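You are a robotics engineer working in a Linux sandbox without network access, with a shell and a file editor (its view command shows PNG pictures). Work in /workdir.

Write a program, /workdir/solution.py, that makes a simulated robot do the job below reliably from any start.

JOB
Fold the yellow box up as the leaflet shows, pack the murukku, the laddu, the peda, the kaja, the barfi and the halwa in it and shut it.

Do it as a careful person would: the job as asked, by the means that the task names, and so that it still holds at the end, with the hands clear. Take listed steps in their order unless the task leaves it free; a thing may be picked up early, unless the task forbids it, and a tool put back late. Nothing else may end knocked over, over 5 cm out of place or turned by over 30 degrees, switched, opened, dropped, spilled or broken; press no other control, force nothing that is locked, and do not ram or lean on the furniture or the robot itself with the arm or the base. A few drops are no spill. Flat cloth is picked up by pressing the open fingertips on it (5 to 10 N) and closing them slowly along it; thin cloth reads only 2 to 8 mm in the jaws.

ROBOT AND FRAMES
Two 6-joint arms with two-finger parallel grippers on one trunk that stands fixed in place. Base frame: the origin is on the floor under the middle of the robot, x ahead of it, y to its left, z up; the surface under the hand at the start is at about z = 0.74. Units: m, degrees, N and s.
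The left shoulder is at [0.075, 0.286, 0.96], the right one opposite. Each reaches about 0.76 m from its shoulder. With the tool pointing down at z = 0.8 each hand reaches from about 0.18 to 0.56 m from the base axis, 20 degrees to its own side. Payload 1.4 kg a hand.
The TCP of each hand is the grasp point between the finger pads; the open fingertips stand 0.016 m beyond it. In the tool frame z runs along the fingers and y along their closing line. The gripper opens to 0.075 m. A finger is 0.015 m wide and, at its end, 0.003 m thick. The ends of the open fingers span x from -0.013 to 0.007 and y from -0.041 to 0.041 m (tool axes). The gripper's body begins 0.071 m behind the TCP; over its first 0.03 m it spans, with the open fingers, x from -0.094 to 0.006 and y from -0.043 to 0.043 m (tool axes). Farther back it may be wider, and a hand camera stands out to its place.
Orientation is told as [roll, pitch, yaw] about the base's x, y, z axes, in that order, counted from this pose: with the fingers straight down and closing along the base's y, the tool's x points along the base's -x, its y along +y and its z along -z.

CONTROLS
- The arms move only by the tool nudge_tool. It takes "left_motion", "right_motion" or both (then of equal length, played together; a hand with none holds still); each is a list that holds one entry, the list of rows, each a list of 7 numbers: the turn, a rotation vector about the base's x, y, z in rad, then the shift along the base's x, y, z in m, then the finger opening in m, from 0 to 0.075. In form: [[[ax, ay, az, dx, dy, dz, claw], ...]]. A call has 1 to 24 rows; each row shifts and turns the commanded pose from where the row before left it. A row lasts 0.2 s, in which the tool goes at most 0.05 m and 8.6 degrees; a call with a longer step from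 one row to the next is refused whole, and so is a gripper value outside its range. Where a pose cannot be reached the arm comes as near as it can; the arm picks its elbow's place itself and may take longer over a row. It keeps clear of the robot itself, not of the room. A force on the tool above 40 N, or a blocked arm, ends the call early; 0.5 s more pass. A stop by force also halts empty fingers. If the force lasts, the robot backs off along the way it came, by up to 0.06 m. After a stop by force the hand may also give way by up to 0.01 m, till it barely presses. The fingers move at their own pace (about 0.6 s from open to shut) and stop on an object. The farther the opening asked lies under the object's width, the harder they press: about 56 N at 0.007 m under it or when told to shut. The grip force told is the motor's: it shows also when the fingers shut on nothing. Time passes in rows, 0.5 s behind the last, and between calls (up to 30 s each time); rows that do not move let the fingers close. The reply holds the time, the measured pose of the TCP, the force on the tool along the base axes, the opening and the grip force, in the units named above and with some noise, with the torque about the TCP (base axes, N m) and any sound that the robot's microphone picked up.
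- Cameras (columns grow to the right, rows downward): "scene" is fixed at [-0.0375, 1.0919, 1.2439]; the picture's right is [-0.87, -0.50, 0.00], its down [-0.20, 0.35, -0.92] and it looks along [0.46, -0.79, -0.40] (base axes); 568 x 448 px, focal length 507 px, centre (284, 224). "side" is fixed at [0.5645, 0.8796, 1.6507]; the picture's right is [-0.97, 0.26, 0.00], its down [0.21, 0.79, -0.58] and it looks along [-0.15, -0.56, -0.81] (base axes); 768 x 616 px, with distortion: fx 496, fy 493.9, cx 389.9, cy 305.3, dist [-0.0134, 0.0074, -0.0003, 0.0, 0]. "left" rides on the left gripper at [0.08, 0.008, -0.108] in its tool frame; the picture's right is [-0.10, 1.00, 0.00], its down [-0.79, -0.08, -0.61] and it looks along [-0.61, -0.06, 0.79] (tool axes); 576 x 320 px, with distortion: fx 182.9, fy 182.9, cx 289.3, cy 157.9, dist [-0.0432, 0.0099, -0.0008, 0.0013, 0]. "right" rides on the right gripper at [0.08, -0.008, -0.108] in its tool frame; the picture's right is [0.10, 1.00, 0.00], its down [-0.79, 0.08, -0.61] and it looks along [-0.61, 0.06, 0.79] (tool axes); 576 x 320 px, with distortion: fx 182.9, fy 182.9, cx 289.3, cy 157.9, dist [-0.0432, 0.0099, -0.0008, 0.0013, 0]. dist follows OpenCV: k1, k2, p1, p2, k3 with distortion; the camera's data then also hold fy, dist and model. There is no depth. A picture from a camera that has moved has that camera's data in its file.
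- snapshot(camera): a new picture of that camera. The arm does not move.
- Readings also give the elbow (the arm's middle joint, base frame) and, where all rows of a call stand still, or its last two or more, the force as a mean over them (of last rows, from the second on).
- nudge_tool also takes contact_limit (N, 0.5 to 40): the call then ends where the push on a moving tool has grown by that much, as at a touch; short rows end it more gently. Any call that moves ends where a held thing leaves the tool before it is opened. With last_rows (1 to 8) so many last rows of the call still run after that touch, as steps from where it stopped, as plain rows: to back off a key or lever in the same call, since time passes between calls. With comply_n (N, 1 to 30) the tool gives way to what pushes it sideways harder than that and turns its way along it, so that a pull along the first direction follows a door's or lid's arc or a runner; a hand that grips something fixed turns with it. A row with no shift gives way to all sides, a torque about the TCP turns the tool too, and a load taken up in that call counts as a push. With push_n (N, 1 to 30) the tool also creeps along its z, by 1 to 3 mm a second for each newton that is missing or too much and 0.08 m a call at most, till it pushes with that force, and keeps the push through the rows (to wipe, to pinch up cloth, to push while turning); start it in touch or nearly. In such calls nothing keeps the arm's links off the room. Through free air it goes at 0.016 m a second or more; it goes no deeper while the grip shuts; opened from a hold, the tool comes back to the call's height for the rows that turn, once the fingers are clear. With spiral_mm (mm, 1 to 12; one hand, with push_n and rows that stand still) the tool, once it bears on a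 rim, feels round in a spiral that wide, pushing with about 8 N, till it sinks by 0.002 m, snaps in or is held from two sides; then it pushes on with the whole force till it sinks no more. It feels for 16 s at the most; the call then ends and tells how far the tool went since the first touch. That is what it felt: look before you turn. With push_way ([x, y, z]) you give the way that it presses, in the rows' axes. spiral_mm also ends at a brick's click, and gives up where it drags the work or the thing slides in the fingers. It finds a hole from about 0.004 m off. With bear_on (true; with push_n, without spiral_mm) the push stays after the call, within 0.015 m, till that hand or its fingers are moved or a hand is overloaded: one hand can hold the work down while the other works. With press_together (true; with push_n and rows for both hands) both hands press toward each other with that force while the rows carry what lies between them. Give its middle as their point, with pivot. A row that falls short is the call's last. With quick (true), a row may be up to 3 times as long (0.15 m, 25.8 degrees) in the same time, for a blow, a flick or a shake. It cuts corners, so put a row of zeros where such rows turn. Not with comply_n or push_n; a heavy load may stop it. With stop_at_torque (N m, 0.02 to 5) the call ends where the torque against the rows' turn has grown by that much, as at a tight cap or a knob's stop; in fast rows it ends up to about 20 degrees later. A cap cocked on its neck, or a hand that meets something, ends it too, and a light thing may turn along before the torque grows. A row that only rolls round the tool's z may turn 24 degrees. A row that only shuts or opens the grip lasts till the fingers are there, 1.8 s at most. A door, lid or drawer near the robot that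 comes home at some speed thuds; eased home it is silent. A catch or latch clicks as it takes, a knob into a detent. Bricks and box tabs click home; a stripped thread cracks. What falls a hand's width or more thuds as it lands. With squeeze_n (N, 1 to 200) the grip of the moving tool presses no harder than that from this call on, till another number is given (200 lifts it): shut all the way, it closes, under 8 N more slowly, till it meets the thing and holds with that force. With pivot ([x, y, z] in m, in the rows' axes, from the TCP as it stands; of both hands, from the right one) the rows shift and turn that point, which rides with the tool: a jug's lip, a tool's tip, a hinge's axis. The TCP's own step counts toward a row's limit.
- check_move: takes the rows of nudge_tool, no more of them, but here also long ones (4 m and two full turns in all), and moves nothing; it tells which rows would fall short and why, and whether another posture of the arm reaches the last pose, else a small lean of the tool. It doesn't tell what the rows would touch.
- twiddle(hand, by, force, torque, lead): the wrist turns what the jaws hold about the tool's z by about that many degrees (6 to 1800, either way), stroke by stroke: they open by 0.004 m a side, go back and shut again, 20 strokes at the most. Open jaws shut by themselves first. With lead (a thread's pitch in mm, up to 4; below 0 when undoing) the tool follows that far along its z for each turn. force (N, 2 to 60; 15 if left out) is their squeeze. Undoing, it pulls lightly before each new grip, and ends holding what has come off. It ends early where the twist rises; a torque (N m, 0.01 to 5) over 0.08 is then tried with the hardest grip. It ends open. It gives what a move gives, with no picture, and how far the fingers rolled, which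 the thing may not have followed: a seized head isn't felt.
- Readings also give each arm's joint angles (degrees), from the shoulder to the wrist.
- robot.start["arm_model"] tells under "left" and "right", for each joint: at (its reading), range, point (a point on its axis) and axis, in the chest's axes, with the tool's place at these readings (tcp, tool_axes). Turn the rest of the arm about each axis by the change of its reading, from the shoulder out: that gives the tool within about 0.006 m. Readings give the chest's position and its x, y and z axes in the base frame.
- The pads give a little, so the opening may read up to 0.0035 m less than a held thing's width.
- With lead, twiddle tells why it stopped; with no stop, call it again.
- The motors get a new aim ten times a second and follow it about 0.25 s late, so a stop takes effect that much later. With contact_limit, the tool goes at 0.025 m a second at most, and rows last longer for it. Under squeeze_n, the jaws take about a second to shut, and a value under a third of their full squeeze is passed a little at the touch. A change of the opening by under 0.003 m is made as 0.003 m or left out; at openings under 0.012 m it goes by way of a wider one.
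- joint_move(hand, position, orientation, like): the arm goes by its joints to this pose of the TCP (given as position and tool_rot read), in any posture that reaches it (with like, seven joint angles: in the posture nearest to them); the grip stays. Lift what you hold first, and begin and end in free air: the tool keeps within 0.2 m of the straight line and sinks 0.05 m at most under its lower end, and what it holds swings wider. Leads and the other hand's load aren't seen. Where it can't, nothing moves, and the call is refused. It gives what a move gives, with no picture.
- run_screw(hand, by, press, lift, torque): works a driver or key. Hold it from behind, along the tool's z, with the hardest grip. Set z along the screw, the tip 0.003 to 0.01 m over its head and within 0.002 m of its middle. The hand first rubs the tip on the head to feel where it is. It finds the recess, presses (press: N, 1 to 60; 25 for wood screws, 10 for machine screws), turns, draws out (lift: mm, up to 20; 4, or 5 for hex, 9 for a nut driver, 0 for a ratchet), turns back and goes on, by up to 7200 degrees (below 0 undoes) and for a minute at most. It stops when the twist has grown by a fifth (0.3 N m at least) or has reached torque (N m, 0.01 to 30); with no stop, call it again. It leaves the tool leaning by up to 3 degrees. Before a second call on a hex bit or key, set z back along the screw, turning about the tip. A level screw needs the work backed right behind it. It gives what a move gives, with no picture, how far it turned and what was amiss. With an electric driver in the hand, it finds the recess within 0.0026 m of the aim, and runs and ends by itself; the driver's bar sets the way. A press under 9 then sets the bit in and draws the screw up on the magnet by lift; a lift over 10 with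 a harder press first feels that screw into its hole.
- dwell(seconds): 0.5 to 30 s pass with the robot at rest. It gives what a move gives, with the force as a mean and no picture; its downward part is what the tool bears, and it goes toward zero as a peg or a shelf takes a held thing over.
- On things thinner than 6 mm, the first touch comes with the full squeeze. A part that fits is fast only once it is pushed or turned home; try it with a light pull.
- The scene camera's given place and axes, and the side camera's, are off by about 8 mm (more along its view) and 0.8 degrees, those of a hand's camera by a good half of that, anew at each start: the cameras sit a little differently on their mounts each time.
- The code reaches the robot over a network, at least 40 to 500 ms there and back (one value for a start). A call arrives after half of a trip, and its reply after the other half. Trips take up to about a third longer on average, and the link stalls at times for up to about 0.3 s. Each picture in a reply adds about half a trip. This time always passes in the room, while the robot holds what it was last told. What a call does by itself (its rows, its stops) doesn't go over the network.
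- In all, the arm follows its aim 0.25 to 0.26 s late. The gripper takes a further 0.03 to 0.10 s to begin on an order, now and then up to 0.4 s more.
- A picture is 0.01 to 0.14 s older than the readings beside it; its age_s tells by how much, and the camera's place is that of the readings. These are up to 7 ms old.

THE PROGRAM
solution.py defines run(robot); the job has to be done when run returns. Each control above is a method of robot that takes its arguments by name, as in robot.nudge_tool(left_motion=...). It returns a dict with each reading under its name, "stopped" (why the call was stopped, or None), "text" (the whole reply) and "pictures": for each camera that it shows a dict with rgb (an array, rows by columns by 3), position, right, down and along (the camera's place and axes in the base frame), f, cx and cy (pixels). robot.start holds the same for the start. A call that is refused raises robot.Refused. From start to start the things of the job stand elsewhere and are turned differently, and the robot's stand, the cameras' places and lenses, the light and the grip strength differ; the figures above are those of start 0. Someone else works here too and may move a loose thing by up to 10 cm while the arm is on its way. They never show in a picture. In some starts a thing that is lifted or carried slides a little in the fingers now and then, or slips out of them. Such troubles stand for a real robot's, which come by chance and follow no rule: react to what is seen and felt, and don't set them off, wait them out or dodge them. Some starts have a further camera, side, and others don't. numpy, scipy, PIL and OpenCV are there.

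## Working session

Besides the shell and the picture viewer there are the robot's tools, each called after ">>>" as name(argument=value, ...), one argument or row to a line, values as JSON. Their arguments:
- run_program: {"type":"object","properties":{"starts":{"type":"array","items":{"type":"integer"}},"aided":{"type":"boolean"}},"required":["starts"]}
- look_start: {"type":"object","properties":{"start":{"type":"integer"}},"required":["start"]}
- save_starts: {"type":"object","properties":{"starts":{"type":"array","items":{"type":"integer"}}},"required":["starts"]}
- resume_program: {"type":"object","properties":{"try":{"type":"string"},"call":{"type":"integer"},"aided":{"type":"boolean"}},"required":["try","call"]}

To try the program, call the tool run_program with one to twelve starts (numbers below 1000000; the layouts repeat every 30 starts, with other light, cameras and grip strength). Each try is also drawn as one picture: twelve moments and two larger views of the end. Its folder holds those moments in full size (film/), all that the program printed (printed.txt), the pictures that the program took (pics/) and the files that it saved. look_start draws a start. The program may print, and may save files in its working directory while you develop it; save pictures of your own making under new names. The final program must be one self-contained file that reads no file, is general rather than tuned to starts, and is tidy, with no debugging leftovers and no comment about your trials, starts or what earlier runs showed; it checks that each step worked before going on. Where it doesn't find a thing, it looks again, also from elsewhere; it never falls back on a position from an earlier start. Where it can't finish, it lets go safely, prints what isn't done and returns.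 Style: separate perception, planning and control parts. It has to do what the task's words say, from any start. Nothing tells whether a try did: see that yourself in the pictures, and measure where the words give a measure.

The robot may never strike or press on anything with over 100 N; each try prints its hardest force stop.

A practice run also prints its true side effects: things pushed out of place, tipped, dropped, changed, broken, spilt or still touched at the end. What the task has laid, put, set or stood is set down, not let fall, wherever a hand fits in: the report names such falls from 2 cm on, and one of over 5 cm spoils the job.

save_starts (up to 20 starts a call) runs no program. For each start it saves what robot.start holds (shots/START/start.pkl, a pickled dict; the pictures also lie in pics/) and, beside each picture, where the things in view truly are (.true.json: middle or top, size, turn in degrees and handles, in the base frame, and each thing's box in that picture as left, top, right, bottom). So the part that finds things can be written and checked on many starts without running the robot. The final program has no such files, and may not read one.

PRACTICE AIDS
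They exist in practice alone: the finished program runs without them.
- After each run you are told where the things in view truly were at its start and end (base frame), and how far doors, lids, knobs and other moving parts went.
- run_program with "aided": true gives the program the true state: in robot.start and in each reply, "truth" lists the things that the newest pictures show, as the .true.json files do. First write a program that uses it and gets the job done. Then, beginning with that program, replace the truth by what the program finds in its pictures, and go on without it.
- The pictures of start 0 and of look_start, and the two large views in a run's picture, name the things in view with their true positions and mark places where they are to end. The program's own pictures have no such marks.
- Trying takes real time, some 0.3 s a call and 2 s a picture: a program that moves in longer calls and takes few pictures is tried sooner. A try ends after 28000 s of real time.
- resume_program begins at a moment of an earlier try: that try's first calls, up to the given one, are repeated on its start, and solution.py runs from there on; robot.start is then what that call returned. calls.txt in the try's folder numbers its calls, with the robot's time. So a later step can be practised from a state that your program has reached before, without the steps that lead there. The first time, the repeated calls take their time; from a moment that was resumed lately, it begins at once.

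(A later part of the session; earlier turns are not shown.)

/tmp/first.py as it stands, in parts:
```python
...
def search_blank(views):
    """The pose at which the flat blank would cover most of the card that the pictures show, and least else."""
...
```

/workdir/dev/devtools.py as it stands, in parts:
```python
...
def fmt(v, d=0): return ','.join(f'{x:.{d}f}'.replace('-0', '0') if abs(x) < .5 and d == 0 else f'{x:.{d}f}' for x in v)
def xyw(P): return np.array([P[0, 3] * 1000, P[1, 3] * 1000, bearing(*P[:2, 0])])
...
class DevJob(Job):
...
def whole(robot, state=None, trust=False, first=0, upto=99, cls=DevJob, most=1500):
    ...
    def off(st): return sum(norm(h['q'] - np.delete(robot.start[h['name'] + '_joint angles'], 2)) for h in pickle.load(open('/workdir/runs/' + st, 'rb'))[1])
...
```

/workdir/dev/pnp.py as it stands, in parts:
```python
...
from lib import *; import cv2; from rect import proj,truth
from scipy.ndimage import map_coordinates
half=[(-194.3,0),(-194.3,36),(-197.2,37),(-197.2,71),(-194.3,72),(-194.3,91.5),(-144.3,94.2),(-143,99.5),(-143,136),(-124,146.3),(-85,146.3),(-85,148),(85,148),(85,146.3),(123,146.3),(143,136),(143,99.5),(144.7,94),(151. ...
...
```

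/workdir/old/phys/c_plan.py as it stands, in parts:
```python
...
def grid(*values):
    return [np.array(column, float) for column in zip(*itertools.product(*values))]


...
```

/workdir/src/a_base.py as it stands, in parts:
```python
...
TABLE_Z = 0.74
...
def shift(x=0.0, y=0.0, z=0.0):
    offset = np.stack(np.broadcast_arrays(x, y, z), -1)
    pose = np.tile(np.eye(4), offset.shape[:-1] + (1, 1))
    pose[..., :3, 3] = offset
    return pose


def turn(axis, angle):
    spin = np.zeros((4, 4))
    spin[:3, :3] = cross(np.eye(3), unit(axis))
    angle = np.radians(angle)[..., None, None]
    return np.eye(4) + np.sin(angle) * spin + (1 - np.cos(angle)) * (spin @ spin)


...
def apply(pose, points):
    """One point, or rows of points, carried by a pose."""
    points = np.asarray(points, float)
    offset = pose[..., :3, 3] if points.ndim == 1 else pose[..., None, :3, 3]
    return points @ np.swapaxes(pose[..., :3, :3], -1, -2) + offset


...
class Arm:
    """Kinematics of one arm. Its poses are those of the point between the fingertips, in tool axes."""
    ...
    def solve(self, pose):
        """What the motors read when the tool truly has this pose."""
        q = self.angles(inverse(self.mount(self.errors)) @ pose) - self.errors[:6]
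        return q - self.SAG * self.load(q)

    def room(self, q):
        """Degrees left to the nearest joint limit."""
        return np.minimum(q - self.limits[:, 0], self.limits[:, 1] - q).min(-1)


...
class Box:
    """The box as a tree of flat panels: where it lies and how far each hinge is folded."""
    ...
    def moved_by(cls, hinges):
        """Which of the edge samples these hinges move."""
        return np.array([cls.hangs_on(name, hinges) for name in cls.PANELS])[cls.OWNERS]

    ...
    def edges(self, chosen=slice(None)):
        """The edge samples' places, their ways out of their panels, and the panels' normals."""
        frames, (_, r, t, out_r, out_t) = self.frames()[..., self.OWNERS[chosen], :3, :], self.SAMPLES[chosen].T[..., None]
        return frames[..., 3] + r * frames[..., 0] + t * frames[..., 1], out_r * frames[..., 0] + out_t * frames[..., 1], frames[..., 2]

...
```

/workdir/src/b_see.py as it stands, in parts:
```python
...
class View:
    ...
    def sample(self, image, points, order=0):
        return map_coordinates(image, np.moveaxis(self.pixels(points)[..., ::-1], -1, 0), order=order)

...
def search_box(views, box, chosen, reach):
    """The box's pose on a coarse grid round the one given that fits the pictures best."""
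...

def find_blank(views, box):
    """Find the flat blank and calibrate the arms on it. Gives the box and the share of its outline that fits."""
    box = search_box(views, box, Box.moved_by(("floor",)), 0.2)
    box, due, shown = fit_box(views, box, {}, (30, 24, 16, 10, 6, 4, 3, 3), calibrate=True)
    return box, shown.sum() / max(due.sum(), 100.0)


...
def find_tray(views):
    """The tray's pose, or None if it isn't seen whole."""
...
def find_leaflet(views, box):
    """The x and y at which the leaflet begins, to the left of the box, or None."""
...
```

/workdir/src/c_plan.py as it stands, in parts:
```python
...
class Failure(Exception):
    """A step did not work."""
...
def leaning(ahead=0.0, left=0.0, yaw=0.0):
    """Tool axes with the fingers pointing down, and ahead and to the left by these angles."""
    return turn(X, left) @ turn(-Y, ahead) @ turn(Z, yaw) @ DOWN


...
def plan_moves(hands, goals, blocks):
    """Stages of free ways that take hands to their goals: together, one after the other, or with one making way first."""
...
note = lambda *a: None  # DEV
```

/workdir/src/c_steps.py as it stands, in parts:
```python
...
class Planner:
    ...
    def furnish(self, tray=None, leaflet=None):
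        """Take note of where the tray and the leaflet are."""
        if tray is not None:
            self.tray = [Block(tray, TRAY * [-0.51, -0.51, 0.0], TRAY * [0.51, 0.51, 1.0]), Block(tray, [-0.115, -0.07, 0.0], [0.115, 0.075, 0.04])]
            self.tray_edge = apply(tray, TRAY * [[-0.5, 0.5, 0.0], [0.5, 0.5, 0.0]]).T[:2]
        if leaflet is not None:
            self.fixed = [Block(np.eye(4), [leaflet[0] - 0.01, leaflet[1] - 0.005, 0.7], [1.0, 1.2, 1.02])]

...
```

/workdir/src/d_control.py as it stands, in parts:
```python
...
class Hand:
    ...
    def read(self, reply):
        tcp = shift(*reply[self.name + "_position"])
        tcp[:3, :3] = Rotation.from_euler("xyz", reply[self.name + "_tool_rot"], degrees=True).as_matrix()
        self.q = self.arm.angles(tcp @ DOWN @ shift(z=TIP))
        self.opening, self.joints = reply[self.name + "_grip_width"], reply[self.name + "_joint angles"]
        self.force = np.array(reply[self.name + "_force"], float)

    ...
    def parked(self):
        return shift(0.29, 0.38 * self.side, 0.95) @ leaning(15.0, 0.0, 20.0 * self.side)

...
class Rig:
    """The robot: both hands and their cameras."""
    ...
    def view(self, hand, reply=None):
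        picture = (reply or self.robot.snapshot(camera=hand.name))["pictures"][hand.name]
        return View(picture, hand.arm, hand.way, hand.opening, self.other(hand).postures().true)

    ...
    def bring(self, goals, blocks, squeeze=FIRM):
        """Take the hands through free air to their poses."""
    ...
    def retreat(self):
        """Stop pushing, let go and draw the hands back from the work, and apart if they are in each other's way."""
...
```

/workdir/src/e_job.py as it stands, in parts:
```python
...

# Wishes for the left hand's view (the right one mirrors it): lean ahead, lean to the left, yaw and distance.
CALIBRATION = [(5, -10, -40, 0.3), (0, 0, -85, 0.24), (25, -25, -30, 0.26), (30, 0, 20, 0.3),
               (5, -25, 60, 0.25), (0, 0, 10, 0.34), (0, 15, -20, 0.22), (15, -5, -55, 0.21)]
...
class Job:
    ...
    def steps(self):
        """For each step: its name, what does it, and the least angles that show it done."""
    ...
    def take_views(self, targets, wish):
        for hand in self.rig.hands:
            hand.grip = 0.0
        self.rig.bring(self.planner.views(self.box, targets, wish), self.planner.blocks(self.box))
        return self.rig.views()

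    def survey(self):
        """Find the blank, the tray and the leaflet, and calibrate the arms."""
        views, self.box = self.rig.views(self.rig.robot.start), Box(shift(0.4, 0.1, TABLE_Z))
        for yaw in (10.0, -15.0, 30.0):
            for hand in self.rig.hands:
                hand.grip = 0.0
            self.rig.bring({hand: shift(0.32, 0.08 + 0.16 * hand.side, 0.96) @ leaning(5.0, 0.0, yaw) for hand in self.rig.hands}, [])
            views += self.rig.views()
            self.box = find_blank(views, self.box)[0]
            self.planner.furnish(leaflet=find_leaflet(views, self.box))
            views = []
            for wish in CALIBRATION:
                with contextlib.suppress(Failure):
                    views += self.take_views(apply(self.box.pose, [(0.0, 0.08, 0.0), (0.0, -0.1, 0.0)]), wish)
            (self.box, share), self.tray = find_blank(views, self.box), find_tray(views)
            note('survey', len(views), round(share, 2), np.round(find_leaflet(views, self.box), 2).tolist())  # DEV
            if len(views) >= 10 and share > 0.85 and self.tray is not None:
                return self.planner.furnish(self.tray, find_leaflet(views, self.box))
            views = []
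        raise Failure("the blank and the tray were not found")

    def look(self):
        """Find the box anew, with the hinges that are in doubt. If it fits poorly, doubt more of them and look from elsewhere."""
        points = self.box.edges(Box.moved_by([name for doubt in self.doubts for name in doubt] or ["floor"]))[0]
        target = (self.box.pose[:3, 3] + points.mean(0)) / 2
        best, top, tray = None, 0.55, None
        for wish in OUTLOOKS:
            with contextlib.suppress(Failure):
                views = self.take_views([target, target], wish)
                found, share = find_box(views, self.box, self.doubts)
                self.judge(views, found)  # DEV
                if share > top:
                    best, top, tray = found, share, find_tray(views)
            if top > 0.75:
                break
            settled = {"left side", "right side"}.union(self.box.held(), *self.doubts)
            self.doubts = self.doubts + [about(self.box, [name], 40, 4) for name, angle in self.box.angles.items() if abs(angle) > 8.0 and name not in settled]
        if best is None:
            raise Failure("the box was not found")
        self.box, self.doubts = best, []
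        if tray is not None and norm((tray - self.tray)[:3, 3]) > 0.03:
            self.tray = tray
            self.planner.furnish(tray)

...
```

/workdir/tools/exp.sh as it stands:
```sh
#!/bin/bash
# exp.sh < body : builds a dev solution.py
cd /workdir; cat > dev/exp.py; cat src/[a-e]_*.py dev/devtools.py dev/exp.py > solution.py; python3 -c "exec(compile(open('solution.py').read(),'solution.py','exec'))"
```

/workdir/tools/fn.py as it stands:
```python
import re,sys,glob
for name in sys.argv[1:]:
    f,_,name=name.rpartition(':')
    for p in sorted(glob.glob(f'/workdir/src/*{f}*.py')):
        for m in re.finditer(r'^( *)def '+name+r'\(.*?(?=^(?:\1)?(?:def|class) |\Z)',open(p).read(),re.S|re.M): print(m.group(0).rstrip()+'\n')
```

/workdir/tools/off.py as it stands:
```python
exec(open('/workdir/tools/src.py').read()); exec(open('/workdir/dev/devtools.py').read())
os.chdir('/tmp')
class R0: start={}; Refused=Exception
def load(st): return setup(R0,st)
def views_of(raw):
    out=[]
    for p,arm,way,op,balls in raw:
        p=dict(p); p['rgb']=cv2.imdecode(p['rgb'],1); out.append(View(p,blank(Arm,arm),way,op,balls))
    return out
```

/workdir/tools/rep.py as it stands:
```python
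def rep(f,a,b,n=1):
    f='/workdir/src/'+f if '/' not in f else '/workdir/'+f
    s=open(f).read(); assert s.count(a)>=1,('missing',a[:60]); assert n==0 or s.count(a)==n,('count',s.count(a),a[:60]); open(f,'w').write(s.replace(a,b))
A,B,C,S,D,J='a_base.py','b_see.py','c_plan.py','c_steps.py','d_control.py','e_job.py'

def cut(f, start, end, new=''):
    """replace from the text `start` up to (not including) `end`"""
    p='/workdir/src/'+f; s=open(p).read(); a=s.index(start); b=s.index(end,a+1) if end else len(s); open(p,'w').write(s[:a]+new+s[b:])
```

```bash
cd /workdir && python3 - <<'E'
exec(open('/workdir/tools/rep.py').read())
rep(A,"from scipy.ndimage import map_coordinates","from scipy.ndimage import map_coordinates, maximum_filter")
rep(B,'''def find_blank(views, box):
    """Find the flat blank and calibrate the arms on it. Gives the box and the share of its outline that fits."""
    box = search_box(views, box, Box.moved_by(("floor",)), 0.2)
    box, due, shown''','''def search_blank(views):
    """The flat blank where it would lie on most card. The cameras need not be calibrated: each may put it a little elsewhere."""
    spans = np.arange(0.2, 0.6, 0.02), np.arange(-0.1, 0.4, 0.02), np.arange(-35.0, 36.0, 7.0)
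    x, y, yaw = grid(*spans)
    poses = shift(x, y, TABLE_Z) @ turn(Z, yaw)
    points, outward, _ = Box(poses).edges(slice(None, None, 6))
    votes = [view.sample(view.yellow, points - 0.015 * outward).sum(-1).reshape(*map(len, spans)) for view in views]
    return Box(poses[sum(maximum_filter(vote, 3) + 0.05 * vote for vote in votes).argmax()])


def fit_blank(views, box):
    """Fit the flat blank and calibrate the arms on it. Gives the box and the share of its outline that fits."""
    box, due, shown''')
cut(J,"    def survey(self):","    def look(self):",'''    def survey(self):
        """Find the blank, the tray and the leaflet, and calibrate the arms."""
        views = self.rig.views(self.rig.robot.start)
        for ahead, yaw in FIRST_LOOKS:
            for hand in self.rig.hands:
                hand.grip = 0.0
            self.rig.bring({hand: shift(0.32, 0.08 + 0.16 * hand.side, 0.96) @ leaning(ahead, 0.0, yaw) for hand in self.rig.hands}, [])
            views += self.rig.views()
            self.box, share = fit_blank(views, search_blank(views))
            note('first', len(views), round(share, 2), fmt(xyw(self.box.pose)))  # DEV
            if share > 0.6:
                self.planner.furnish(leaflet=find_leaflet(views, self.box))
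                if self.calibrate():
                    return
            views = []
            for hand in self.rig.hands:
                hand.arm.errors = Arm.ERROR_MEAN
        raise Failure("the blank and the tray were not found")

    def calibrate(self):
        """Look at the blank from all round. Tells whether the pictures agree with each other and show the tray."""
        views = []
        for wish in CALIBRATION:
            with contextlib.suppress(Failure):
                views += self.take_views(apply(self.box.pose, [(0.0, 0.08, 0.0), (0.0, -0.1, 0.0)]), wish)
        if len(views) < 10:
            return False
        self.box, share = fit_blank(views, search_box(views, self.box, Box.moved_by(("floor",)), 0.2))
        self.tray = find_tray(views)
        note('survey', len(views), round(share, 2), fmt(xyw(self.box.pose)))  # DEV
        if share < 0.85 or self.tray is None:
            return False
        self.planner.furnish(self.tray, find_leaflet(views, self.box))
        return True

''')
rep(J,'''# Wishes for the left hand's view''','''FIRST_LOOKS = [(5.0, 10.0), (-8.0, -15.0), (0.0, 30.0), (-8.0, 0.0)]     # lean ahead and yaw of both hands
# Wishes for the left hand's view''')
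E
sed -n '/^def run/,$p' src/e_job.py; python3 tools/fn.py furnish; python3 tools/fn.py blocks; python3 tools/fn.py plan_moves; grep -n "class Failure" -A12 src/c_plan.py
```

```text
def run(robot):
    job = Job(Rig(robot))
    steps = [("find the things", job.survey, None)] + job.steps()
    for number, (_, act, goal) in enumerate(steps):
        try:
            job.achieve(act, goal)
        except (Failure, robot.Refused) as failure:
            print(f"Not done: {', '.join(task for task, _, _ in steps[number:])} ({failure}).")
            job.rig.retreat()
            break
    else:
        print("The box is folded, packed and shut.")
    with contextlib.suppress(Failure):
        job.rig.bring({hand: hand.parked() for hand in job.rig.hands}, job.planner.blocks(job.box))
    def furnish(self, tray=None, leaflet=None):
        """Take note of where the tray and the leaflet are."""
        if tray is not None:
            self.tray = [Block(tray, TRAY * [-0.51, -0.51, 0.0], TRAY * [0.51, 0.51, 1.0]), Block(tray, [-0.115, -0.07, 0.0], [0.115, 0.075, 0.04])]
            self.tray_edge = apply(tray, TRAY * [[-0.5, 0.5, 0.0], [0.5, 0.5, 0.0]]).T[:2]
        if leaflet is not None:
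            self.fixed = [Block(np.eye(4), [leaflet[0] - 0.01, leaflet[1] - 0.005, 0.7], [1.0, 1.2, 1.02])]

    def blocks(self, box=None, without=()):
        return self.fixed + self.tray + (panel_blocks(box, without) if box else [])

def plan_moves(hands, goals, blocks):
    """Stages of free ways that take hands to their goals: together, one after the other, or with one making way first."""
    def swept(hand, way):
        corners = np.vstack([hand.aim, way])
        return Postures(hand.arm, np.linspace(corners[:-1], corners[1:], 6).reshape(-1, 6), WIDE)

    moves = list(goals.items())
    orders = [moves, moves[::-1]]
    orders += [[(hand, hand.parked())] + order for order in orders for hand in hands if hand is not order[0][0] and not hand.holding()]
    for margin, order in itertools.product((0.015, 0.0), orders):
        at, stages = {hand: hand.aim for hand in hands}, []
        for hand, pose in order:
            other = hands[hand is hands[0]]
            way = route(hand.arm, at[hand], hand.arm.solve(pose), max(hand.grip, hand.opening), blocks,
                        Postures(other.arm, at[other], other.opening), margin)
            if way is None:
                break
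            at[hand] = way[-1]
            stages.append((hand, way))
        else:
            together = len(stages) == 2 and swept(*stages[0]).slack_to(swept(*stages[1])).min() > 0.015
            return [dict(stages)] if together else [dict([stage]) for stage in stages]
    raise Failure("no free way for the hands")


note = lambda *a: None  # DEV

6:class Failure(Exception):
7-    """A step did not work."""
8-
9-
10-class Hitch(Failure):
11-    """A move ended early but gently: something slid between the fingers, or a pose was not quite in reach."""
12-
13-
14-class Blocked(Failure):
15-    """The arm stayed too far behind its command and has stopped pushing."""
16-
17-
18-class Block:
```

```bash
cd /workdir && python3 - <<'E'
exec(open('/workdir/tools/rep.py').read())
rep(J,'''        except (Failure, robot.Refused) as failure:
            print(f"Not done: {', '.join(task for task, _, _ in steps[number:])} ({failure}).")
            job.rig.retreat()
            break''','''        except Exception as failure:    # whatever has gone wrong, the hands are to let go
            print(f"Not done: {', '.join(task for task, _, _ in steps[number:])} ({failure}).")
            with contextlib.suppress(robot.Refused):
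                job.rig.retreat()
            break''')
rep(J,'''    with contextlib.suppress(Failure):
        job.rig.bring({hand: hand.parked()''','''    with contextlib.suppress(Failure, robot.Refused):
        job.rig.bring({hand: hand.parked()''')
E
cat > /tmp/fl.py <<'E'
exec(open('/workdir/tools/off.py').read())
for n in (0,1,2,24,1003,1010):
    start=pickle.load(open(f'/workdir/shots/{n}/start.pkl','rb'))
    class Rb: pass
    Rb.start=start; rig=Rig(Rb); out=[]
    for h in rig.hands: h.grip=0.0; h.opening=0.0
    for ahead,yaw in FIRST_LOOKS:
        goals={hand: shift(0.32, 0.08 + 0.16 * hand.side, 0.96) @ leaning(ahead, 0.0, yaw) for hand in rig.hands}
        try: st=plan_moves(rig.hands,goals,[]); out.append((len(st),[round(float(h.arm.room(h.arm.solve(p)))) for h,p in goals.items()]))
        except Failure as e: out.append(str(e))
    print(n,out)
E
python3 /tmp/fl.py
```

```text
0 [(2, [18, 13]), (2, [5, 1]), (2, [13, 8]), (2, [5, 1])]
1 [(1, [18, 13]), (1, [5, 1]), (1, [13, 8]), (1, [5, 1])]
2 [(1, [18, 13]), (2, [5, 1]), (2, [13, 8]), (2, [5, 1])]
24 [(1, [18, 13]), (1, [5, 1]), (1, [13, 8]), (1, [5, 1])]
1003 [(2, [18, 13]), (2, [5, 1]), (2, [13, 8]), (2, [5, 1])]
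1010 [(1, [18, 13]), (1, [5, 1]), (1, [13, 8]), (1, [5, 1])]
```

```bash
cd /workdir && python3 - <<'E'
exec(open('/workdir/tools/rep.py').read())
rep(J,"FIRST_LOOKS = [(5.0, 10.0), (-8.0, -15.0), (0.0, 30.0), (-8.0, 0.0)]     # lean ahead and yaw of both hands","FIRST_LOOKS = [(0.32, 10.0), (0.29, -15.0), (0.34, 30.0), (0.3, 0.0)]      # x and yaw of both hands")
rep(J,"for ahead, yaw in FIRST_LOOKS:","for x, yaw in FIRST_LOOKS:")
rep(J,"shift(0.32, 0.08 + 0.16 * hand.side, 0.96) @ leaning(ahead, 0.0, yaw)","shift(x, 0.08 + 0.16 * hand.side, 0.96) @ leaning(5.0, 0.0, yaw)")
E
sed -i 's/for ahead,yaw in/for x,yaw in/; s/shift(0.32, 0.08/shift(x, 0.08/; s/leaning(ahead,/leaning(5.0,/' /tmp/fl.py; python3 /tmp/fl.py
tools/exp.sh <<'E'
def run(robot): whole(robot, most=1100, trust=True)
E
mkdir -p old/ctx19a && cp src/*.py old/ctx19a/
```

```text
0 [(2, [18, 13]), (2, [18, 16]), (2, [18, 11]), (2, [18, 15])]
1 [(1, [18, 13]), (1, [18, 16]), (1, [18, 11]), (1, [18, 15])]
2 [(1, [18, 13]), (1, [18, 16]), (2, [18, 12]), (1, [18, 15])]
24 [(1, [18, 13]), (1, [18, 16]), (1, [18, 11]), (1, [18, 15])]
1003 [(2, [18, 13]), (2, [18, 16]), (2, [18, 12]), (2, [18, 15])]
1010 [(1, [18, 13]), (1, [18, 16]), (1, [18, 12]), (1, [18, 15])]
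```

>>> run_program(
  starts=[114,106,107,115,116,117,118,119,121,130,144,140],
  aided=true,
)

```text
start 114: the program ran to its end; ended at 863 s after 462 calls; force stops 0; side effects: none; picture: runs/094_start114/film.png
truly, at the start (base frame, m): yellow box middle [0.305, 0.247, 0.741], turned -80.0 degrees; murukku middle [0.362, 0.005, 0.753], turned -104.0 degrees; yellow box inside top [0.306, 0.248, 0.743], turned -80.0 degrees; laddu middle [0.363, -0.085, 0.761], turned -97.0 degrees; peda middle [0.448, 0.005, 0.753], turned -90.0 degrees; kaja middle [0.449, -0.085, 0.753], turned -83.0 degrees; barfi middle [0.534, 0.006, 0.753], turned -76.0 degrees; halwa middle [0.535, -0.084, 0.754], turned -69.0 degrees; yellow box right side middle [0.326, 0.127, 0.741], turned to 0.0 degrees (shut 90.0, open 0.0); yellow box right back ear middle [0.436, 0.146, 0.741], turned to 0.0 degrees (shut 90.0, open 0.0); yellow box back wall middle [0.415, 0.267, 0.741], turned to -0.0 degrees (shut 90.0, open 0.0); yellow box right front ear middle [0.215, 0.108, 0.741], turned to -0.0 degrees (shut 90.0, open 0.0); yellow box front wall middle [0.194, 0.228, 0.741], turned to -0.0 degrees (shut 90.0, open 0.0); pink tray middle [0.449, -0.04, 0.747], turned -89.0 degrees; yellow box right lid wing middle [0.543, 0.176, 0.741], turned to 0.0 degrees (shut 90.0, open 0.0); dishcloth middle [0.356, -0.347, 0.759], its own corners [[0.314, -0.324, 0.741], [0.311, -0.403, 0.747], [0.453, -0.394, 0.742], [0.5, -0.272, 0.741]], 27% lying open
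truly, at the end (base frame, m): yellow box middle [0.456, 0.208, 0.742], turned -83.0 degrees; murukku middle [0.362, 0.005, 0.753], turned -104.0 degrees; yellow box inside top [0.458, 0.208, 0.743], turned -83.0 degrees; laddu middle [0.363, -0.085, 0.761], turned -97.0 degrees; peda middle [0.448, 0.005, 0.753], turned -90.0 degrees; kaja middle [0.449, -0.085, 0.753], turned -83.0 degrees; barfi middle [0.534, 0.006, 0.753], turned -76.0 degrees; halwa middle [0.535, -0.084, 0.754], turned -69.0 degrees; dishcloth middle [0.356, -0.347, 0.759], its own corners [[0.314, -0.324, 0.741], [0.311, -0.403, 0.747], [0.453, -0.394, 0.742], [0.5, -0.272, 0.741]], 27% lying open; yellow box left front ear middle [0.364, 0.265, 0.766], turned to 86.1 degrees (shut 90.0, open 0.0); yellow box left side middle [0.445, 0.303, 0.767], turned to 91.1 degrees (shut 90.0, open 0.0); yellow box inner wall middle [0.293, 0.189, 0.77], turned to 0.0 degrees (shut 90.0, open 0.0); yellow box wall top middle [0.319, 0.192, 0.76], turned to 0.0 degrees (shut 90.0, open 0.0); yellow box front wall middle [0.346, 0.195, 0.75], turned to 20.0 degrees (shut 90.0, open 0.0); yellow box left back ear middle [0.534, 0.285, 0.766], turned to 85.3 degrees (shut 90.0, open 0.0); yellow box right front ear middle [0.381, 0.132, 0.767], turned to 88.9 degrees (shut 90.0, open 0.0)
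truly, parts that move: yellow box right side turns from 90 (shut) to 0 (open) degrees: 0 at the start, 0 to 156.9 on the way, 90.8 at the end; yellow box right back ear turns from 90 (shut) to 0 (open) degrees: 0 at the start, -62.8 to 172 on the way, 91.6 at the end; yellow box back wall turns from 90 (shut) to 0 (open) degrees: -0 at the start, -0 to -0 on the way, -0 at the end; yellow box right front ear turns from 90 (shut) to 0 (open) degrees: -0 at the start, -62.9 to 168.8 on the way, 88.9 at the end; yellow box front wall turns from 90 (shut) to 0 (open) degrees: -0 at the start, -0 to 49.6 on the way, 20 at the end; yellow box right lid wing turns from 90 (shut) to 0 (open) degrees: 0 at the start, 0 to 0 on the way, 0 at the end; yellow box left side turns from 90 (shut) to 0 (open) degrees: 0 at the start, 0 to 158.2 on the way, 91.1 at the end; yellow box wall top turns from 90 (shut) to 0 (open) degrees: -0 at the start, -0 to -0 on the way, 0 at the end
Trying again: stopped in row 12 (right hand): the arm was blocked; the commanded pose is now the measured one
Trying again: stopped in row 16 (right hand): the arm was blocked; the commanded pose is now the measured one
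Trying again: stopped in row 5 (right hand): the arm was blocked; the commanded pose is now the measured one
Trying again: stopped in row 5 (right hand): the arm was blocked; the commanded pose is now the measured one
Trying again: stopped in row 5 (right hand): the arm was blocked; the commanded pose is now the measured one
Trying again: stopped in row 5 (right hand): the arm was blocked; the commanded pose is now the measured one
Trying again: stopped in row 7 (right hand): the arm was blocked; the commanded pose is now the measured one
Trying again: stopped in row 15 (right hand): the arm was blocked; the commanded pose is now the measured one
GAVE UP roll the front wall over it did not work, though tried again and again

start 106: the program ran to its end; ended at 1133 s after 509 calls; force stops 0; side effects: none; picture: runs/094_start106/film.png
truly, at the start (base frame, m): yellow box middle [0.357, 0.077, 0.741], turned -96.0 degrees; murukku middle [0.34, -0.141, 0.753], turned -107.0 degrees; yellow box inside top [0.359, 0.077, 0.743], turned -96.0 degrees; laddu middle [0.338, -0.231, 0.761], turned -100.0 degrees; peda middle [0.426, -0.143, 0.753], turned -93.0 degrees; kaja middle [0.424, -0.233, 0.753], turned -86.0 degrees; barfi middle [0.512, -0.146, 0.753], turned -79.0 degrees; halwa middle [0.51, -0.236, 0.754], turned -72.0 degrees; yellow box front wall middle [0.246, 0.088, 0.741], turned to -0.0 degrees (shut 90.0, open 0.0); yellow box right front ear middle [0.234, -0.033, 0.741], turned to -0.0 degrees (shut 90.0, open 0.0); yellow box wall top middle [0.217, 0.091, 0.741], turned to -0.0 degrees (shut 90.0, open 0.0); yellow box inner wall middle [0.189, 0.094, 0.741], turned to -0.0 degrees (shut 90.0, open 0.0); yellow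 box right side middle [0.345, -0.044, 0.741], turned to 0.0 degrees (shut 90.0, open 0.0); yellow box left front ear middle [0.257, 0.21, 0.741], turned to -0.0 degrees (shut 90.0, open 0.0); yellow box left side middle [0.369, 0.199, 0.741], turned to 0.0 degrees (shut 90.0, open 0.0); yellow box back wall middle [0.469, 0.066, 0.741], turned to -0.0 degrees (shut 90.0, open 0.0)
truly, at the end (base frame, m): yellow box middle [0.328, 0.037, 0.741], turned -88.0 degrees; murukku middle [0.298, 0.037, 0.752], turned -82.0 degrees; yellow box inside top [0.33, 0.037, 0.743], turned -88.0 degrees; laddu middle [0.298, -0.016, 0.76], turned -64.0 degrees; peda middle [0.292, 0.092, 0.752], turned -56.0 degrees; kaja middle [0.368, -0.016, 0.752], turned -57.0 degrees; barfi middle [0.367, 0.093, 0.752], turned -27.0 degrees; halwa middle [0.368, 0.037, 0.753], turned -13.0 degrees; dishcloth middle [0.356, -0.497, 0.759], its own corners [[0.314, -0.474, 0.741], [0.311, -0.553, 0.747], [0.453, -0.544, 0.742], [0.5, -0.422, 0.741]], 27% lying open; yellow box left side middle [0.325, 0.133, 0.767], turned to 90.0 degrees (shut 90.0, open 0.0); yellow box left lid wing middle [0.328, 0.129, 0.769], turned to 88.0 degrees (shut 90.0, open 0.0); pink tray middle [0.425, -0.188, 0.747], turned -92.0 degrees; yellow box left front ear middle [0.243, 0.101, 0.767], turned to 89.6 degrees (shut 90.0, open 0.0); yellow box left back ear middle [0.41, 0.107, 0.767], turned to 89.9 degrees (shut 90.0, open 0.0); yellow box right side middle [0.332, -0.06, 0.767], turned to 90.0 degrees (shut 90.0, open 0.0); yellow box right lid wing middle [0.334, -0.056, 0.769], turned to 88.0 degrees (shut 90.0, open 0.0)
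truly, parts that move: yellow box front wall turns from 90 (shut) to 0 (open) degrees: -0 at the start, -0 to 90.5 on the way, 89.5 at the end; yellow box right front ear turns from 90 (shut) to 0 (open) degrees: -0 at the start, -57.5 to 160.9 on the way, 89.6 at the end; yellow box wall top turns from 90 (shut) to 0 (open) degrees: -0 at the start, -0 to 97.8 on the way, 80.7 at the end; yellow box inner wall turns from 90 (shut) to 0 (open) degrees: -0 at the start, -0 to 108.8 on the way, 98.4 at the end; yellow box right side turns from 90 (shut) to 0 (open) degrees: 0 at the start, 0 to 155.3 on the way, 90 at the end; yellow box left front ear turns from 90 (shut) to 0 (open) degrees: -0 at the start, -56.5 to 171.3 on the way, 89.6 at the end; yellow box left side turns from 90 (shut) to 0 (open) degrees: 0 at the start, 0 to 154.8 on the way, 90 at the end; yellow box back wall turns from 90 (shut) to 0 (open) degrees: -0 at the start, -0.1 to 90.5 on the way, 90.4 at the end

start 107: the program ran to its end; ended at 1130 s after 500 calls; force stops 0; side effects: none; picture: runs/094_start107/film.png
truly, at the start (base frame, m): yellow box middle [0.361, 0.094, 0.741], turned -87.0 degrees; murukku middle [0.344, -0.145, 0.753], turned -105.0 degrees; yellow box inside top [0.363, 0.094, 0.743], turned -87.0 degrees; laddu middle [0.344, -0.235, 0.761], turned -98.0 degrees; peda middle [0.43, -0.145, 0.753], turned -91.0 degrees; kaja middle [0.43, -0.235, 0.753], turned -84.0 degrees; barfi middle [0.516, -0.145, 0.753], turned -77.0 degrees; halwa middle [0.516, -0.235, 0.754], turned -70.0 degrees; pink tray middle [0.43, -0.19, 0.747], turned -90.0 degrees; yellow box right front ear middle [0.254, -0.033, 0.741], turned to -0.0 degrees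 (shut 90.0, open 0.0); yellow box front wall middle [0.249, 0.089, 0.741], turned to -0.0 degrees (shut 90.0, open 0.0); yellow box wall top middle [0.22, 0.088, 0.741], turned to -0.0 degrees (shut 90.0, open 0.0); yellow box inner wall middle [0.192, 0.087, 0.741], turned to -0.0 degrees (shut 90.0, open 0.0); yellow box right side middle [0.367, -0.028, 0.741], turned to 0.0 degrees (shut 90.0, open 0.0); yellow box left front ear middle [0.243, 0.211, 0.741], turned to -0.0 degrees (shut 90.0, open 0.0); yellow box right back ear middle [0.478, -0.023, 0.741], turned to 0.0 degrees (shut 90.0, open 0.0)
truly, at the end (base frame, m): yellow box middle [0.315, 0.043, 0.741], turned -90.0 degrees; murukku middle [0.282, 0.044, 0.752], turned -74.0 degrees; yellow box inside top [0.316, 0.043, 0.743], turned -90.0 degrees; laddu middle [0.276, -0.008, 0.76], turned -60.0 degrees; peda middle [0.355, 0.099, 0.752], turned -61.0 degrees; kaja middle [0.351, -0.008, 0.752], turned -75.0 degrees; barfi middle [0.29, 0.098, 0.752], turned -61.0 degrees; halwa middle [0.352, 0.047, 0.753], turned -27.0 degrees; dishcloth middle [0.356, -0.497, 0.759], its own corners [[0.314, -0.474, 0.741], [0.311, -0.553, 0.747], [0.453, -0.544, 0.742], [0.5, -0.422, 0.741]], 27% lying open; yellow box left side middle [0.315, 0.139, 0.767], turned to 90.5 degrees (shut 90.0, open 0.0); yellow box left lid wing middle [0.318, 0.135, 0.769], turned to 88.0 degrees (shut 90.0, open 0.0); pink tray middle [0.43, -0.19, 0.747], turned -90.0 degrees; yellow box left front ear middle [0.232, 0.11, 0.767], turned to 89.6 degrees (shut 90.0, open 0.0); yellow box left back ear middle [0.399, 0.11, 0.767], turned to 89.6 degrees (shut 90.0, open 0.0); snack box leaflet middle [0.617, 0.517, 0.873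], turned -77.0 degrees; yellow box right side middle [0.314, -0.054, 0.767], turned to 90.4 degrees (shut 90.0, open 0.0)
truly, parts that move: yellow box right front ear turns from 90 (shut) to 0 (open) degrees: -0 at the start, -69.9 to 161.9 on the way, 89.6 at the end; yellow box front wall turns from 90 (shut) to 0 (open) degrees: -0 at the start, -0 to 90.5 on the way, 89.5 at the end; yellow box wall top turns from 90 (shut) to 0 (open) degrees: -0 at the start, -0.1 to 98.3 on the way, 81.2 at the end; yellow box inner wall turns from 90 (shut) to 0 (open) degrees: -0 at the start, -0.1 to 105.4 on the way, 97.9 at the end; yellow box right side turns from 90 (shut) to 0 (open) degrees: 0 at the start, 0 to 158.6 on the way, 90.4 at the end; yellow box left front ear turns from 90 (shut) to 0 (open) degrees: -0 at the start, -67 to 162.7 on the way, 89.6 at the end; yellow box right back ear turns from 90 (shut) to 0 (open) degrees: 0 at the start, -69.9 to 161 on the way, 89.6 at the end; yellow box left side turns from 90 (shut) to 0 (open) degrees: 0 at the start, 0 to 158 on the way, 90.5 at the end
Trying again: row 1 (row 1: the arm can't take that pose from this posture; short by 0.0 m and 4.0 degrees)

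start 115: the program ran to its end; ended at 1127 s after 520 calls; force stops 0; side effects: none; picture: runs/094_start115/film.png
truly, at the start (base frame, m): yellow box middle [0.359, 0.074, 0.741], turned -93.0 degrees; murukku middle [0.394, -0.145, 0.753], turned -105.0 degrees; yellow box inside top [0.361, 0.074, 0.743], turned -93.0 degrees; laddu middle [0.394, -0.235, 0.761], turned -98.0 degrees; peda middle [0.48, -0.145, 0.753], turned -91.0 degrees; kaja middle [0.48, -0.235, 0.753], turned -84.0 degrees; barfi middle [0.566, -0.145, 0.753], turned -77.0 degrees; halwa middle [0.566, -0.235, 0.754], turned -70.0 degrees; yellow box front wall middle [0.247, 0.08, 0.741], turned to -0.0 degrees (shut 90.0, open 0.0); yellow box wall top middle [0.218, 0.082, 0.741], turned to -0.0 degrees (shut 90.0, open 0.0); yellow box inner wall middle [0.19, 0.084, 0.741], turned to -0.0 degrees (shut 90.0, open 0.0); yellow box right front ear middle [0.24, -0.041, 0.741], turned to -0.0 degrees (shut 90.0, open 0.0); yellow box right side middle [0.353, -0.048, 0.741], turned to 0.0 degrees (shut 90.0, open 0.0); yellow box left front ear middle [0.254, 0.202, 0.741], turned to -0.0 degrees (shut 90.0, open 0.0); yellow box left side middle [0.366, 0.196, 0.741], turned to 0.0 degrees (shut 90.0, open 0.0); pink tray middle [0.48, -0.19, 0.747], turned -90.0 degrees
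truly, at the end (base frame, m): yellow box middle [0.328, 0.051, 0.741], turned -90.0 degrees; murukku middle [0.296, 0.056, 0.752], turned -75.0 degrees; yellow box inside top [0.33, 0.051, 0.743], turned -90.0 degrees; laddu middle [0.292, -0.001, 0.76], turned -57.0 degrees; peda middle [0.293, 0.108, 0.752], turned -51.0 degrees; kaja middle [0.365, 0.0, 0.752], turned -71.0 degrees; barfi middle [0.365, 0.11, 0.752], turned -42.0 degrees; halwa middle [0.371, 0.051, 0.753], turned -29.0 degrees; dishcloth middle [0.406, -0.497, 0.759], its own corners [[0.364, -0.474, 0.741], [0.361, -0.553, 0.747], [0.503, -0.544, 0.742], [0.55, -0.422, 0.741]], 27% lying open; yellow box left side middle [0.328, 0.147, 0.767], turned to 90.8 degrees (shut 90.0, open 0.0); yellow box left lid wing middle [0.33, 0.144, 0.769], turned to 88.1 degrees (shut 90.0, open 0.0); yellow box left front ear middle [0.245, 0.118, 0.767], turned to 89.6 degrees (shut 90.0, open 0.0); pink tray middle [0.48, -0.19, 0.747], turned -90.0 degrees; yellow box left back ear middle [0.411, 0.119, 0.767], turned to 89.7 degrees (shut 90.0, open 0.0); yellow box wall top middle [0.245, 0.051, 0.793], turned to 80.6 degrees (shut 90.0, open 0.0); yellow box lid middle [0.333, 0.051, 0.789], turned to 92.1 degrees (shut 90.0, open 0.0)
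truly, parts that move: yellow box front wall turns from 90 (shut) to 0 (open) degrees: -0 at the start, -0 to 90.5 on the way, 89.5 at the end; yellow box wall top turns from 90 (shut) to 0 (open) degrees: -0 at the start, -0 to 97.6 on the way, 80.6 at the end; yellow box inner wall turns from 90 (shut) to 0 (open) degrees: -0 at the start, -0 to 107.1 on the way, 98.5 at the end; yellow box right front ear turns from 90 (shut) to 0 (open) degrees: -0 at the start, -64.1 to 156 on the way, 89.6 at the end; yellow box right side turns from 90 (shut) to 0 (open) degrees: 0 at the start, 0 to 157.2 on the way, 90.7 at the end; yellow box left front ear turns from 90 (shut) to 0 (open) degrees: -0 at the start, -66 to 172 on the way, 89.6 at the end; yellow box left side turns from 90 (shut) to 0 (open) degrees: 0 at the start, 0 to 157.7 on the way, 90.8 at the end; yellow box left back ear turns from 90 (shut) to 0 (open) degrees: 0 at the start, -66 to 162.1 on the way, 89.7 at the end

start 116: the program ran to its end; ended at 1103 s after 515 calls; force stops 0; side effects: none; picture: runs/094_start116/film.png
truly, at the start (base frame, m): yellow box middle [0.408, 0.092, 0.741], turned -79.0 degrees; murukku middle [0.394, -0.145, 0.753], turned -105.0 degrees; yellow box inside top [0.409, 0.092, 0.743], turned -79.0 degrees; laddu middle [0.394, -0.235, 0.761], turned -98.0 degrees; peda middle [0.48, -0.145, 0.753], turned -91.0 degrees; kaja middle [0.48, -0.235, 0.753], turned -84.0 degrees; barfi middle [0.566, -0.145, 0.753], turned -77.0 degrees; halwa middle [0.566, -0.235, 0.754], turned -70.0 degrees; yellow box front wall middle [0.297, 0.071, 0.741], turned to -0.0 degrees (shut 90.0, open 0.0); yellow box wall top middle [0.269, 0.066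, 0.741], turned to -0.0 degrees (shut 90.0, open 0.0); yellow box inner wall middle [0.241, 0.061, 0.741], turned to -0.0 degrees (shut 90.0, open 0.0); yellow box left front ear middle [0.274, 0.191, 0.741], turned to -0.0 degrees (shut 90.0, open 0.0); yellow box left side middle [0.385, 0.212, 0.741], turned to 0.0 degrees (shut 90.0, open 0.0); yellow box right front ear middle [0.32, -0.049, 0.741], turned to -0.0 degrees (shut 90.0, open 0.0); yellow box right side middle [0.43, -0.028, 0.741], turned to 0.0 degrees (shut 90.0, open 0.0); pink tray middle [0.48, -0.19, 0.747], turned -90.0 degrees
truly, at the end (base frame, m): yellow box middle [0.333, 0.052, 0.741], turned -93.0 degrees; murukku middle [0.301, 0.055, 0.752], turned -75.0 degrees; laddu middle [0.297, 0.0, 0.76], turned -59.0 degrees; peda middle [0.306, 0.109, 0.752], turned -52.0 degrees; kaja middle [0.373, -0.002, 0.752], turned -50.0 degrees; barfi middle [0.378, 0.102, 0.752], turned -45.0 degrees; halwa middle [0.376, 0.052, 0.753], turned -33.0 degrees; dishcloth middle [0.406, -0.497, 0.759], its own corners [[0.364, -0.474, 0.741], [0.361, -0.553, 0.747], [0.503, -0.544, 0.742], [0.55, -0.422, 0.741]], 27% lying open; yellow box left side middle [0.338, 0.148, 0.767], turned to 90.8 degrees (shut 90.0, open 0.0); yellow box left lid wing middle [0.34, 0.145, 0.769], turned to 88.1 degrees (shut 90.0, open 0.0); yellow box left front ear middle [0.253, 0.123, 0.767], turned to 89.6 degrees (shut 90.0, open 0.0); pink tray middle [0.48, -0.19, 0.747], turned -90.0 degrees; yellow box left back ear middle [0.42, 0.116, 0.767], turned to 89.7 degrees (shut 90.0, open 0.0); yellow box wall top middle [0.25, 0.056, 0.793], turned to 81.6 degrees (shut 90.0, open 0.0); yellow box lid middle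 [0.338, 0.052, 0.789], turned to 92.3 degrees (shut 90.0, open 0.0); yellow box inner wall middle [0.254, 0.056, 0.768], turned to 97.5 degrees (shut 90.0, open 0.0)
truly, parts that move: yellow box front wall turns from 90 (shut) to 0 (open) degrees: -0 at the start, -0 to 90.5 on the way, 89.5 at the end; yellow box wall top turns from 90 (shut) to 0 (open) degrees: -0 at the start, -0.2 to 97.3 on the way, 81.6 at the end; yellow box inner wall turns from 90 (shut) to 0 (open) degrees: -0 at the start, -0.1 to 108 on the way, 97.5 at the end; yellow box left front ear turns from 90 (shut) to 0 (open) degrees: -0 at the start, -63 to 166.4 on the way, 89.6 at the end; yellow box left side turns from 90 (shut) to 0 (open) degrees: 0 at the start, 0 to 156.7 on the way, 90.8 at the end; yellow box right front ear turns from 90 (shut) to 0 (open) degrees: -0 at the start, -72.3 to 159.3 on the way, 89.6 at the end; yellow box right side turns from 90 (shut) to 0 (open) degrees: 0 at the start, 0 to 159.3 on the way, 90 at the end; yellow box left back ear turns from 90 (shut) to 0 (open) degrees: 0 at the start, -63 to 148.8 on the way, 89.7 at the end

start 117: the program ran to its end; ended at 1192 s after 510 calls; force stops 0; side effects: none; picture: runs/094_start117/film.png
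truly, at the start (base frame, m): yellow box middle [0.423, 0.191, 0.741], turned -76.0 degrees; murukku middle [0.394, -0.045, 0.753], turned -105.0 degrees; yellow box inside top [0.425, 0.191, 0.743], turned -76.0 degrees; laddu middle [0.394, -0.135, 0.761], turned -98.0 degrees; peda middle [0.48, -0.045, 0.753], turned -91.0 degrees; kaja middle [0.48, -0.135, 0.753], turned -84.0 degrees; barfi middle [0.566, -0.045, 0.753], turned -77.0 degrees; halwa middle [0.566, -0.135, 0.754], turned -70.0 degrees; yellow box wall top middle [0.286, 0.156, 0.741], turned to -0.0 degrees (shut 90.0, open 0.0); yellow box front wall middle [0.314, 0.163, 0.741], turned to -0.0 degrees (shut 90.0, open 0.0); yellow box inner wall middle [0.259, 0.15, 0.741], turned to -0.0 degrees (shut 90.0, open 0.0); yellow box right front ear middle [0.344, 0.045, 0.741], turned to -0.0 degrees (shut 90.0, open 0.0); yellow box left front ear middle [0.285, 0.282, 0.741], turned to -0.0 degrees (shut 90.0, open 0.0); dishcloth middle [0.406, -0.396, 0.759], its own corners [[0.365, -0.374, 0.741], [0.361, -0.453, 0.747], [0.503, -0.444, 0.742], [0.55, -0.321, 0.741]], 27% lying open; yellow box right side middle [0.453, 0.072, 0.741], turned to 0.0 degrees (shut 90.0, open 0.0); yellow box left side middle [0.394, 0.309, 0.741], turned to 0.0 degrees (shut 90.0, open 0.0)
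truly, at the end (base frame, m): yellow box middle [0.309, 0.134, 0.741], turned -92.0 degrees; murukku middle [0.28, 0.139, 0.752], turned -92.0 degrees; yellow box inside top [0.31, 0.134, 0.743], turned -92.0 degrees; laddu middle [0.27, 0.084, 0.76], turned -67.0 degrees; peda middle [0.275, 0.191, 0.752], turned -61.0 degrees; kaja middle [0.342, 0.078, 0.752], turned -56.0 degrees; barfi middle [0.357, 0.184, 0.752], turned -31.0 degrees; halwa middle [0.35, 0.127, 0.753], turned -36.0 degrees; dishcloth middle [0.406, -0.396, 0.759], its own corners [[0.365, -0.374, 0.741], [0.361, -0.453, 0.747], [0.503, -0.444, 0.742], [0.55, -0.321, 0.741]], 27% lying open; yellow box left side middle [0.312, 0.23, 0.767], turned to 90.3 degrees (shut 90.0, open 0.0); yellow box left lid wing middle [0.317, 0.226, 0.769], turned to 88.0 degrees (shut 90.0, open 0.0); yellow box left front ear middle [0.228, 0.204, 0.767], turned to 89.6 degrees (shut 90.0, open 0.0); yellow box left back ear middle [0.395, 0.198, 0.767], turned to 89.5 degrees (shut 90.0, open 0.0); yellow box lid middle [0.316, 0.134, 0.789], turned to 94.7 degrees (shut 90.0, open 0.0); yellow box wall top middle [0.225, 0.137, 0.793], turned to 80.7 degrees (shut 90.0, open 0.0); yellow box inner wall middle [0.229, 0.137, 0.769], turned to 98.4 degrees (shut 90.0, open 0.0)
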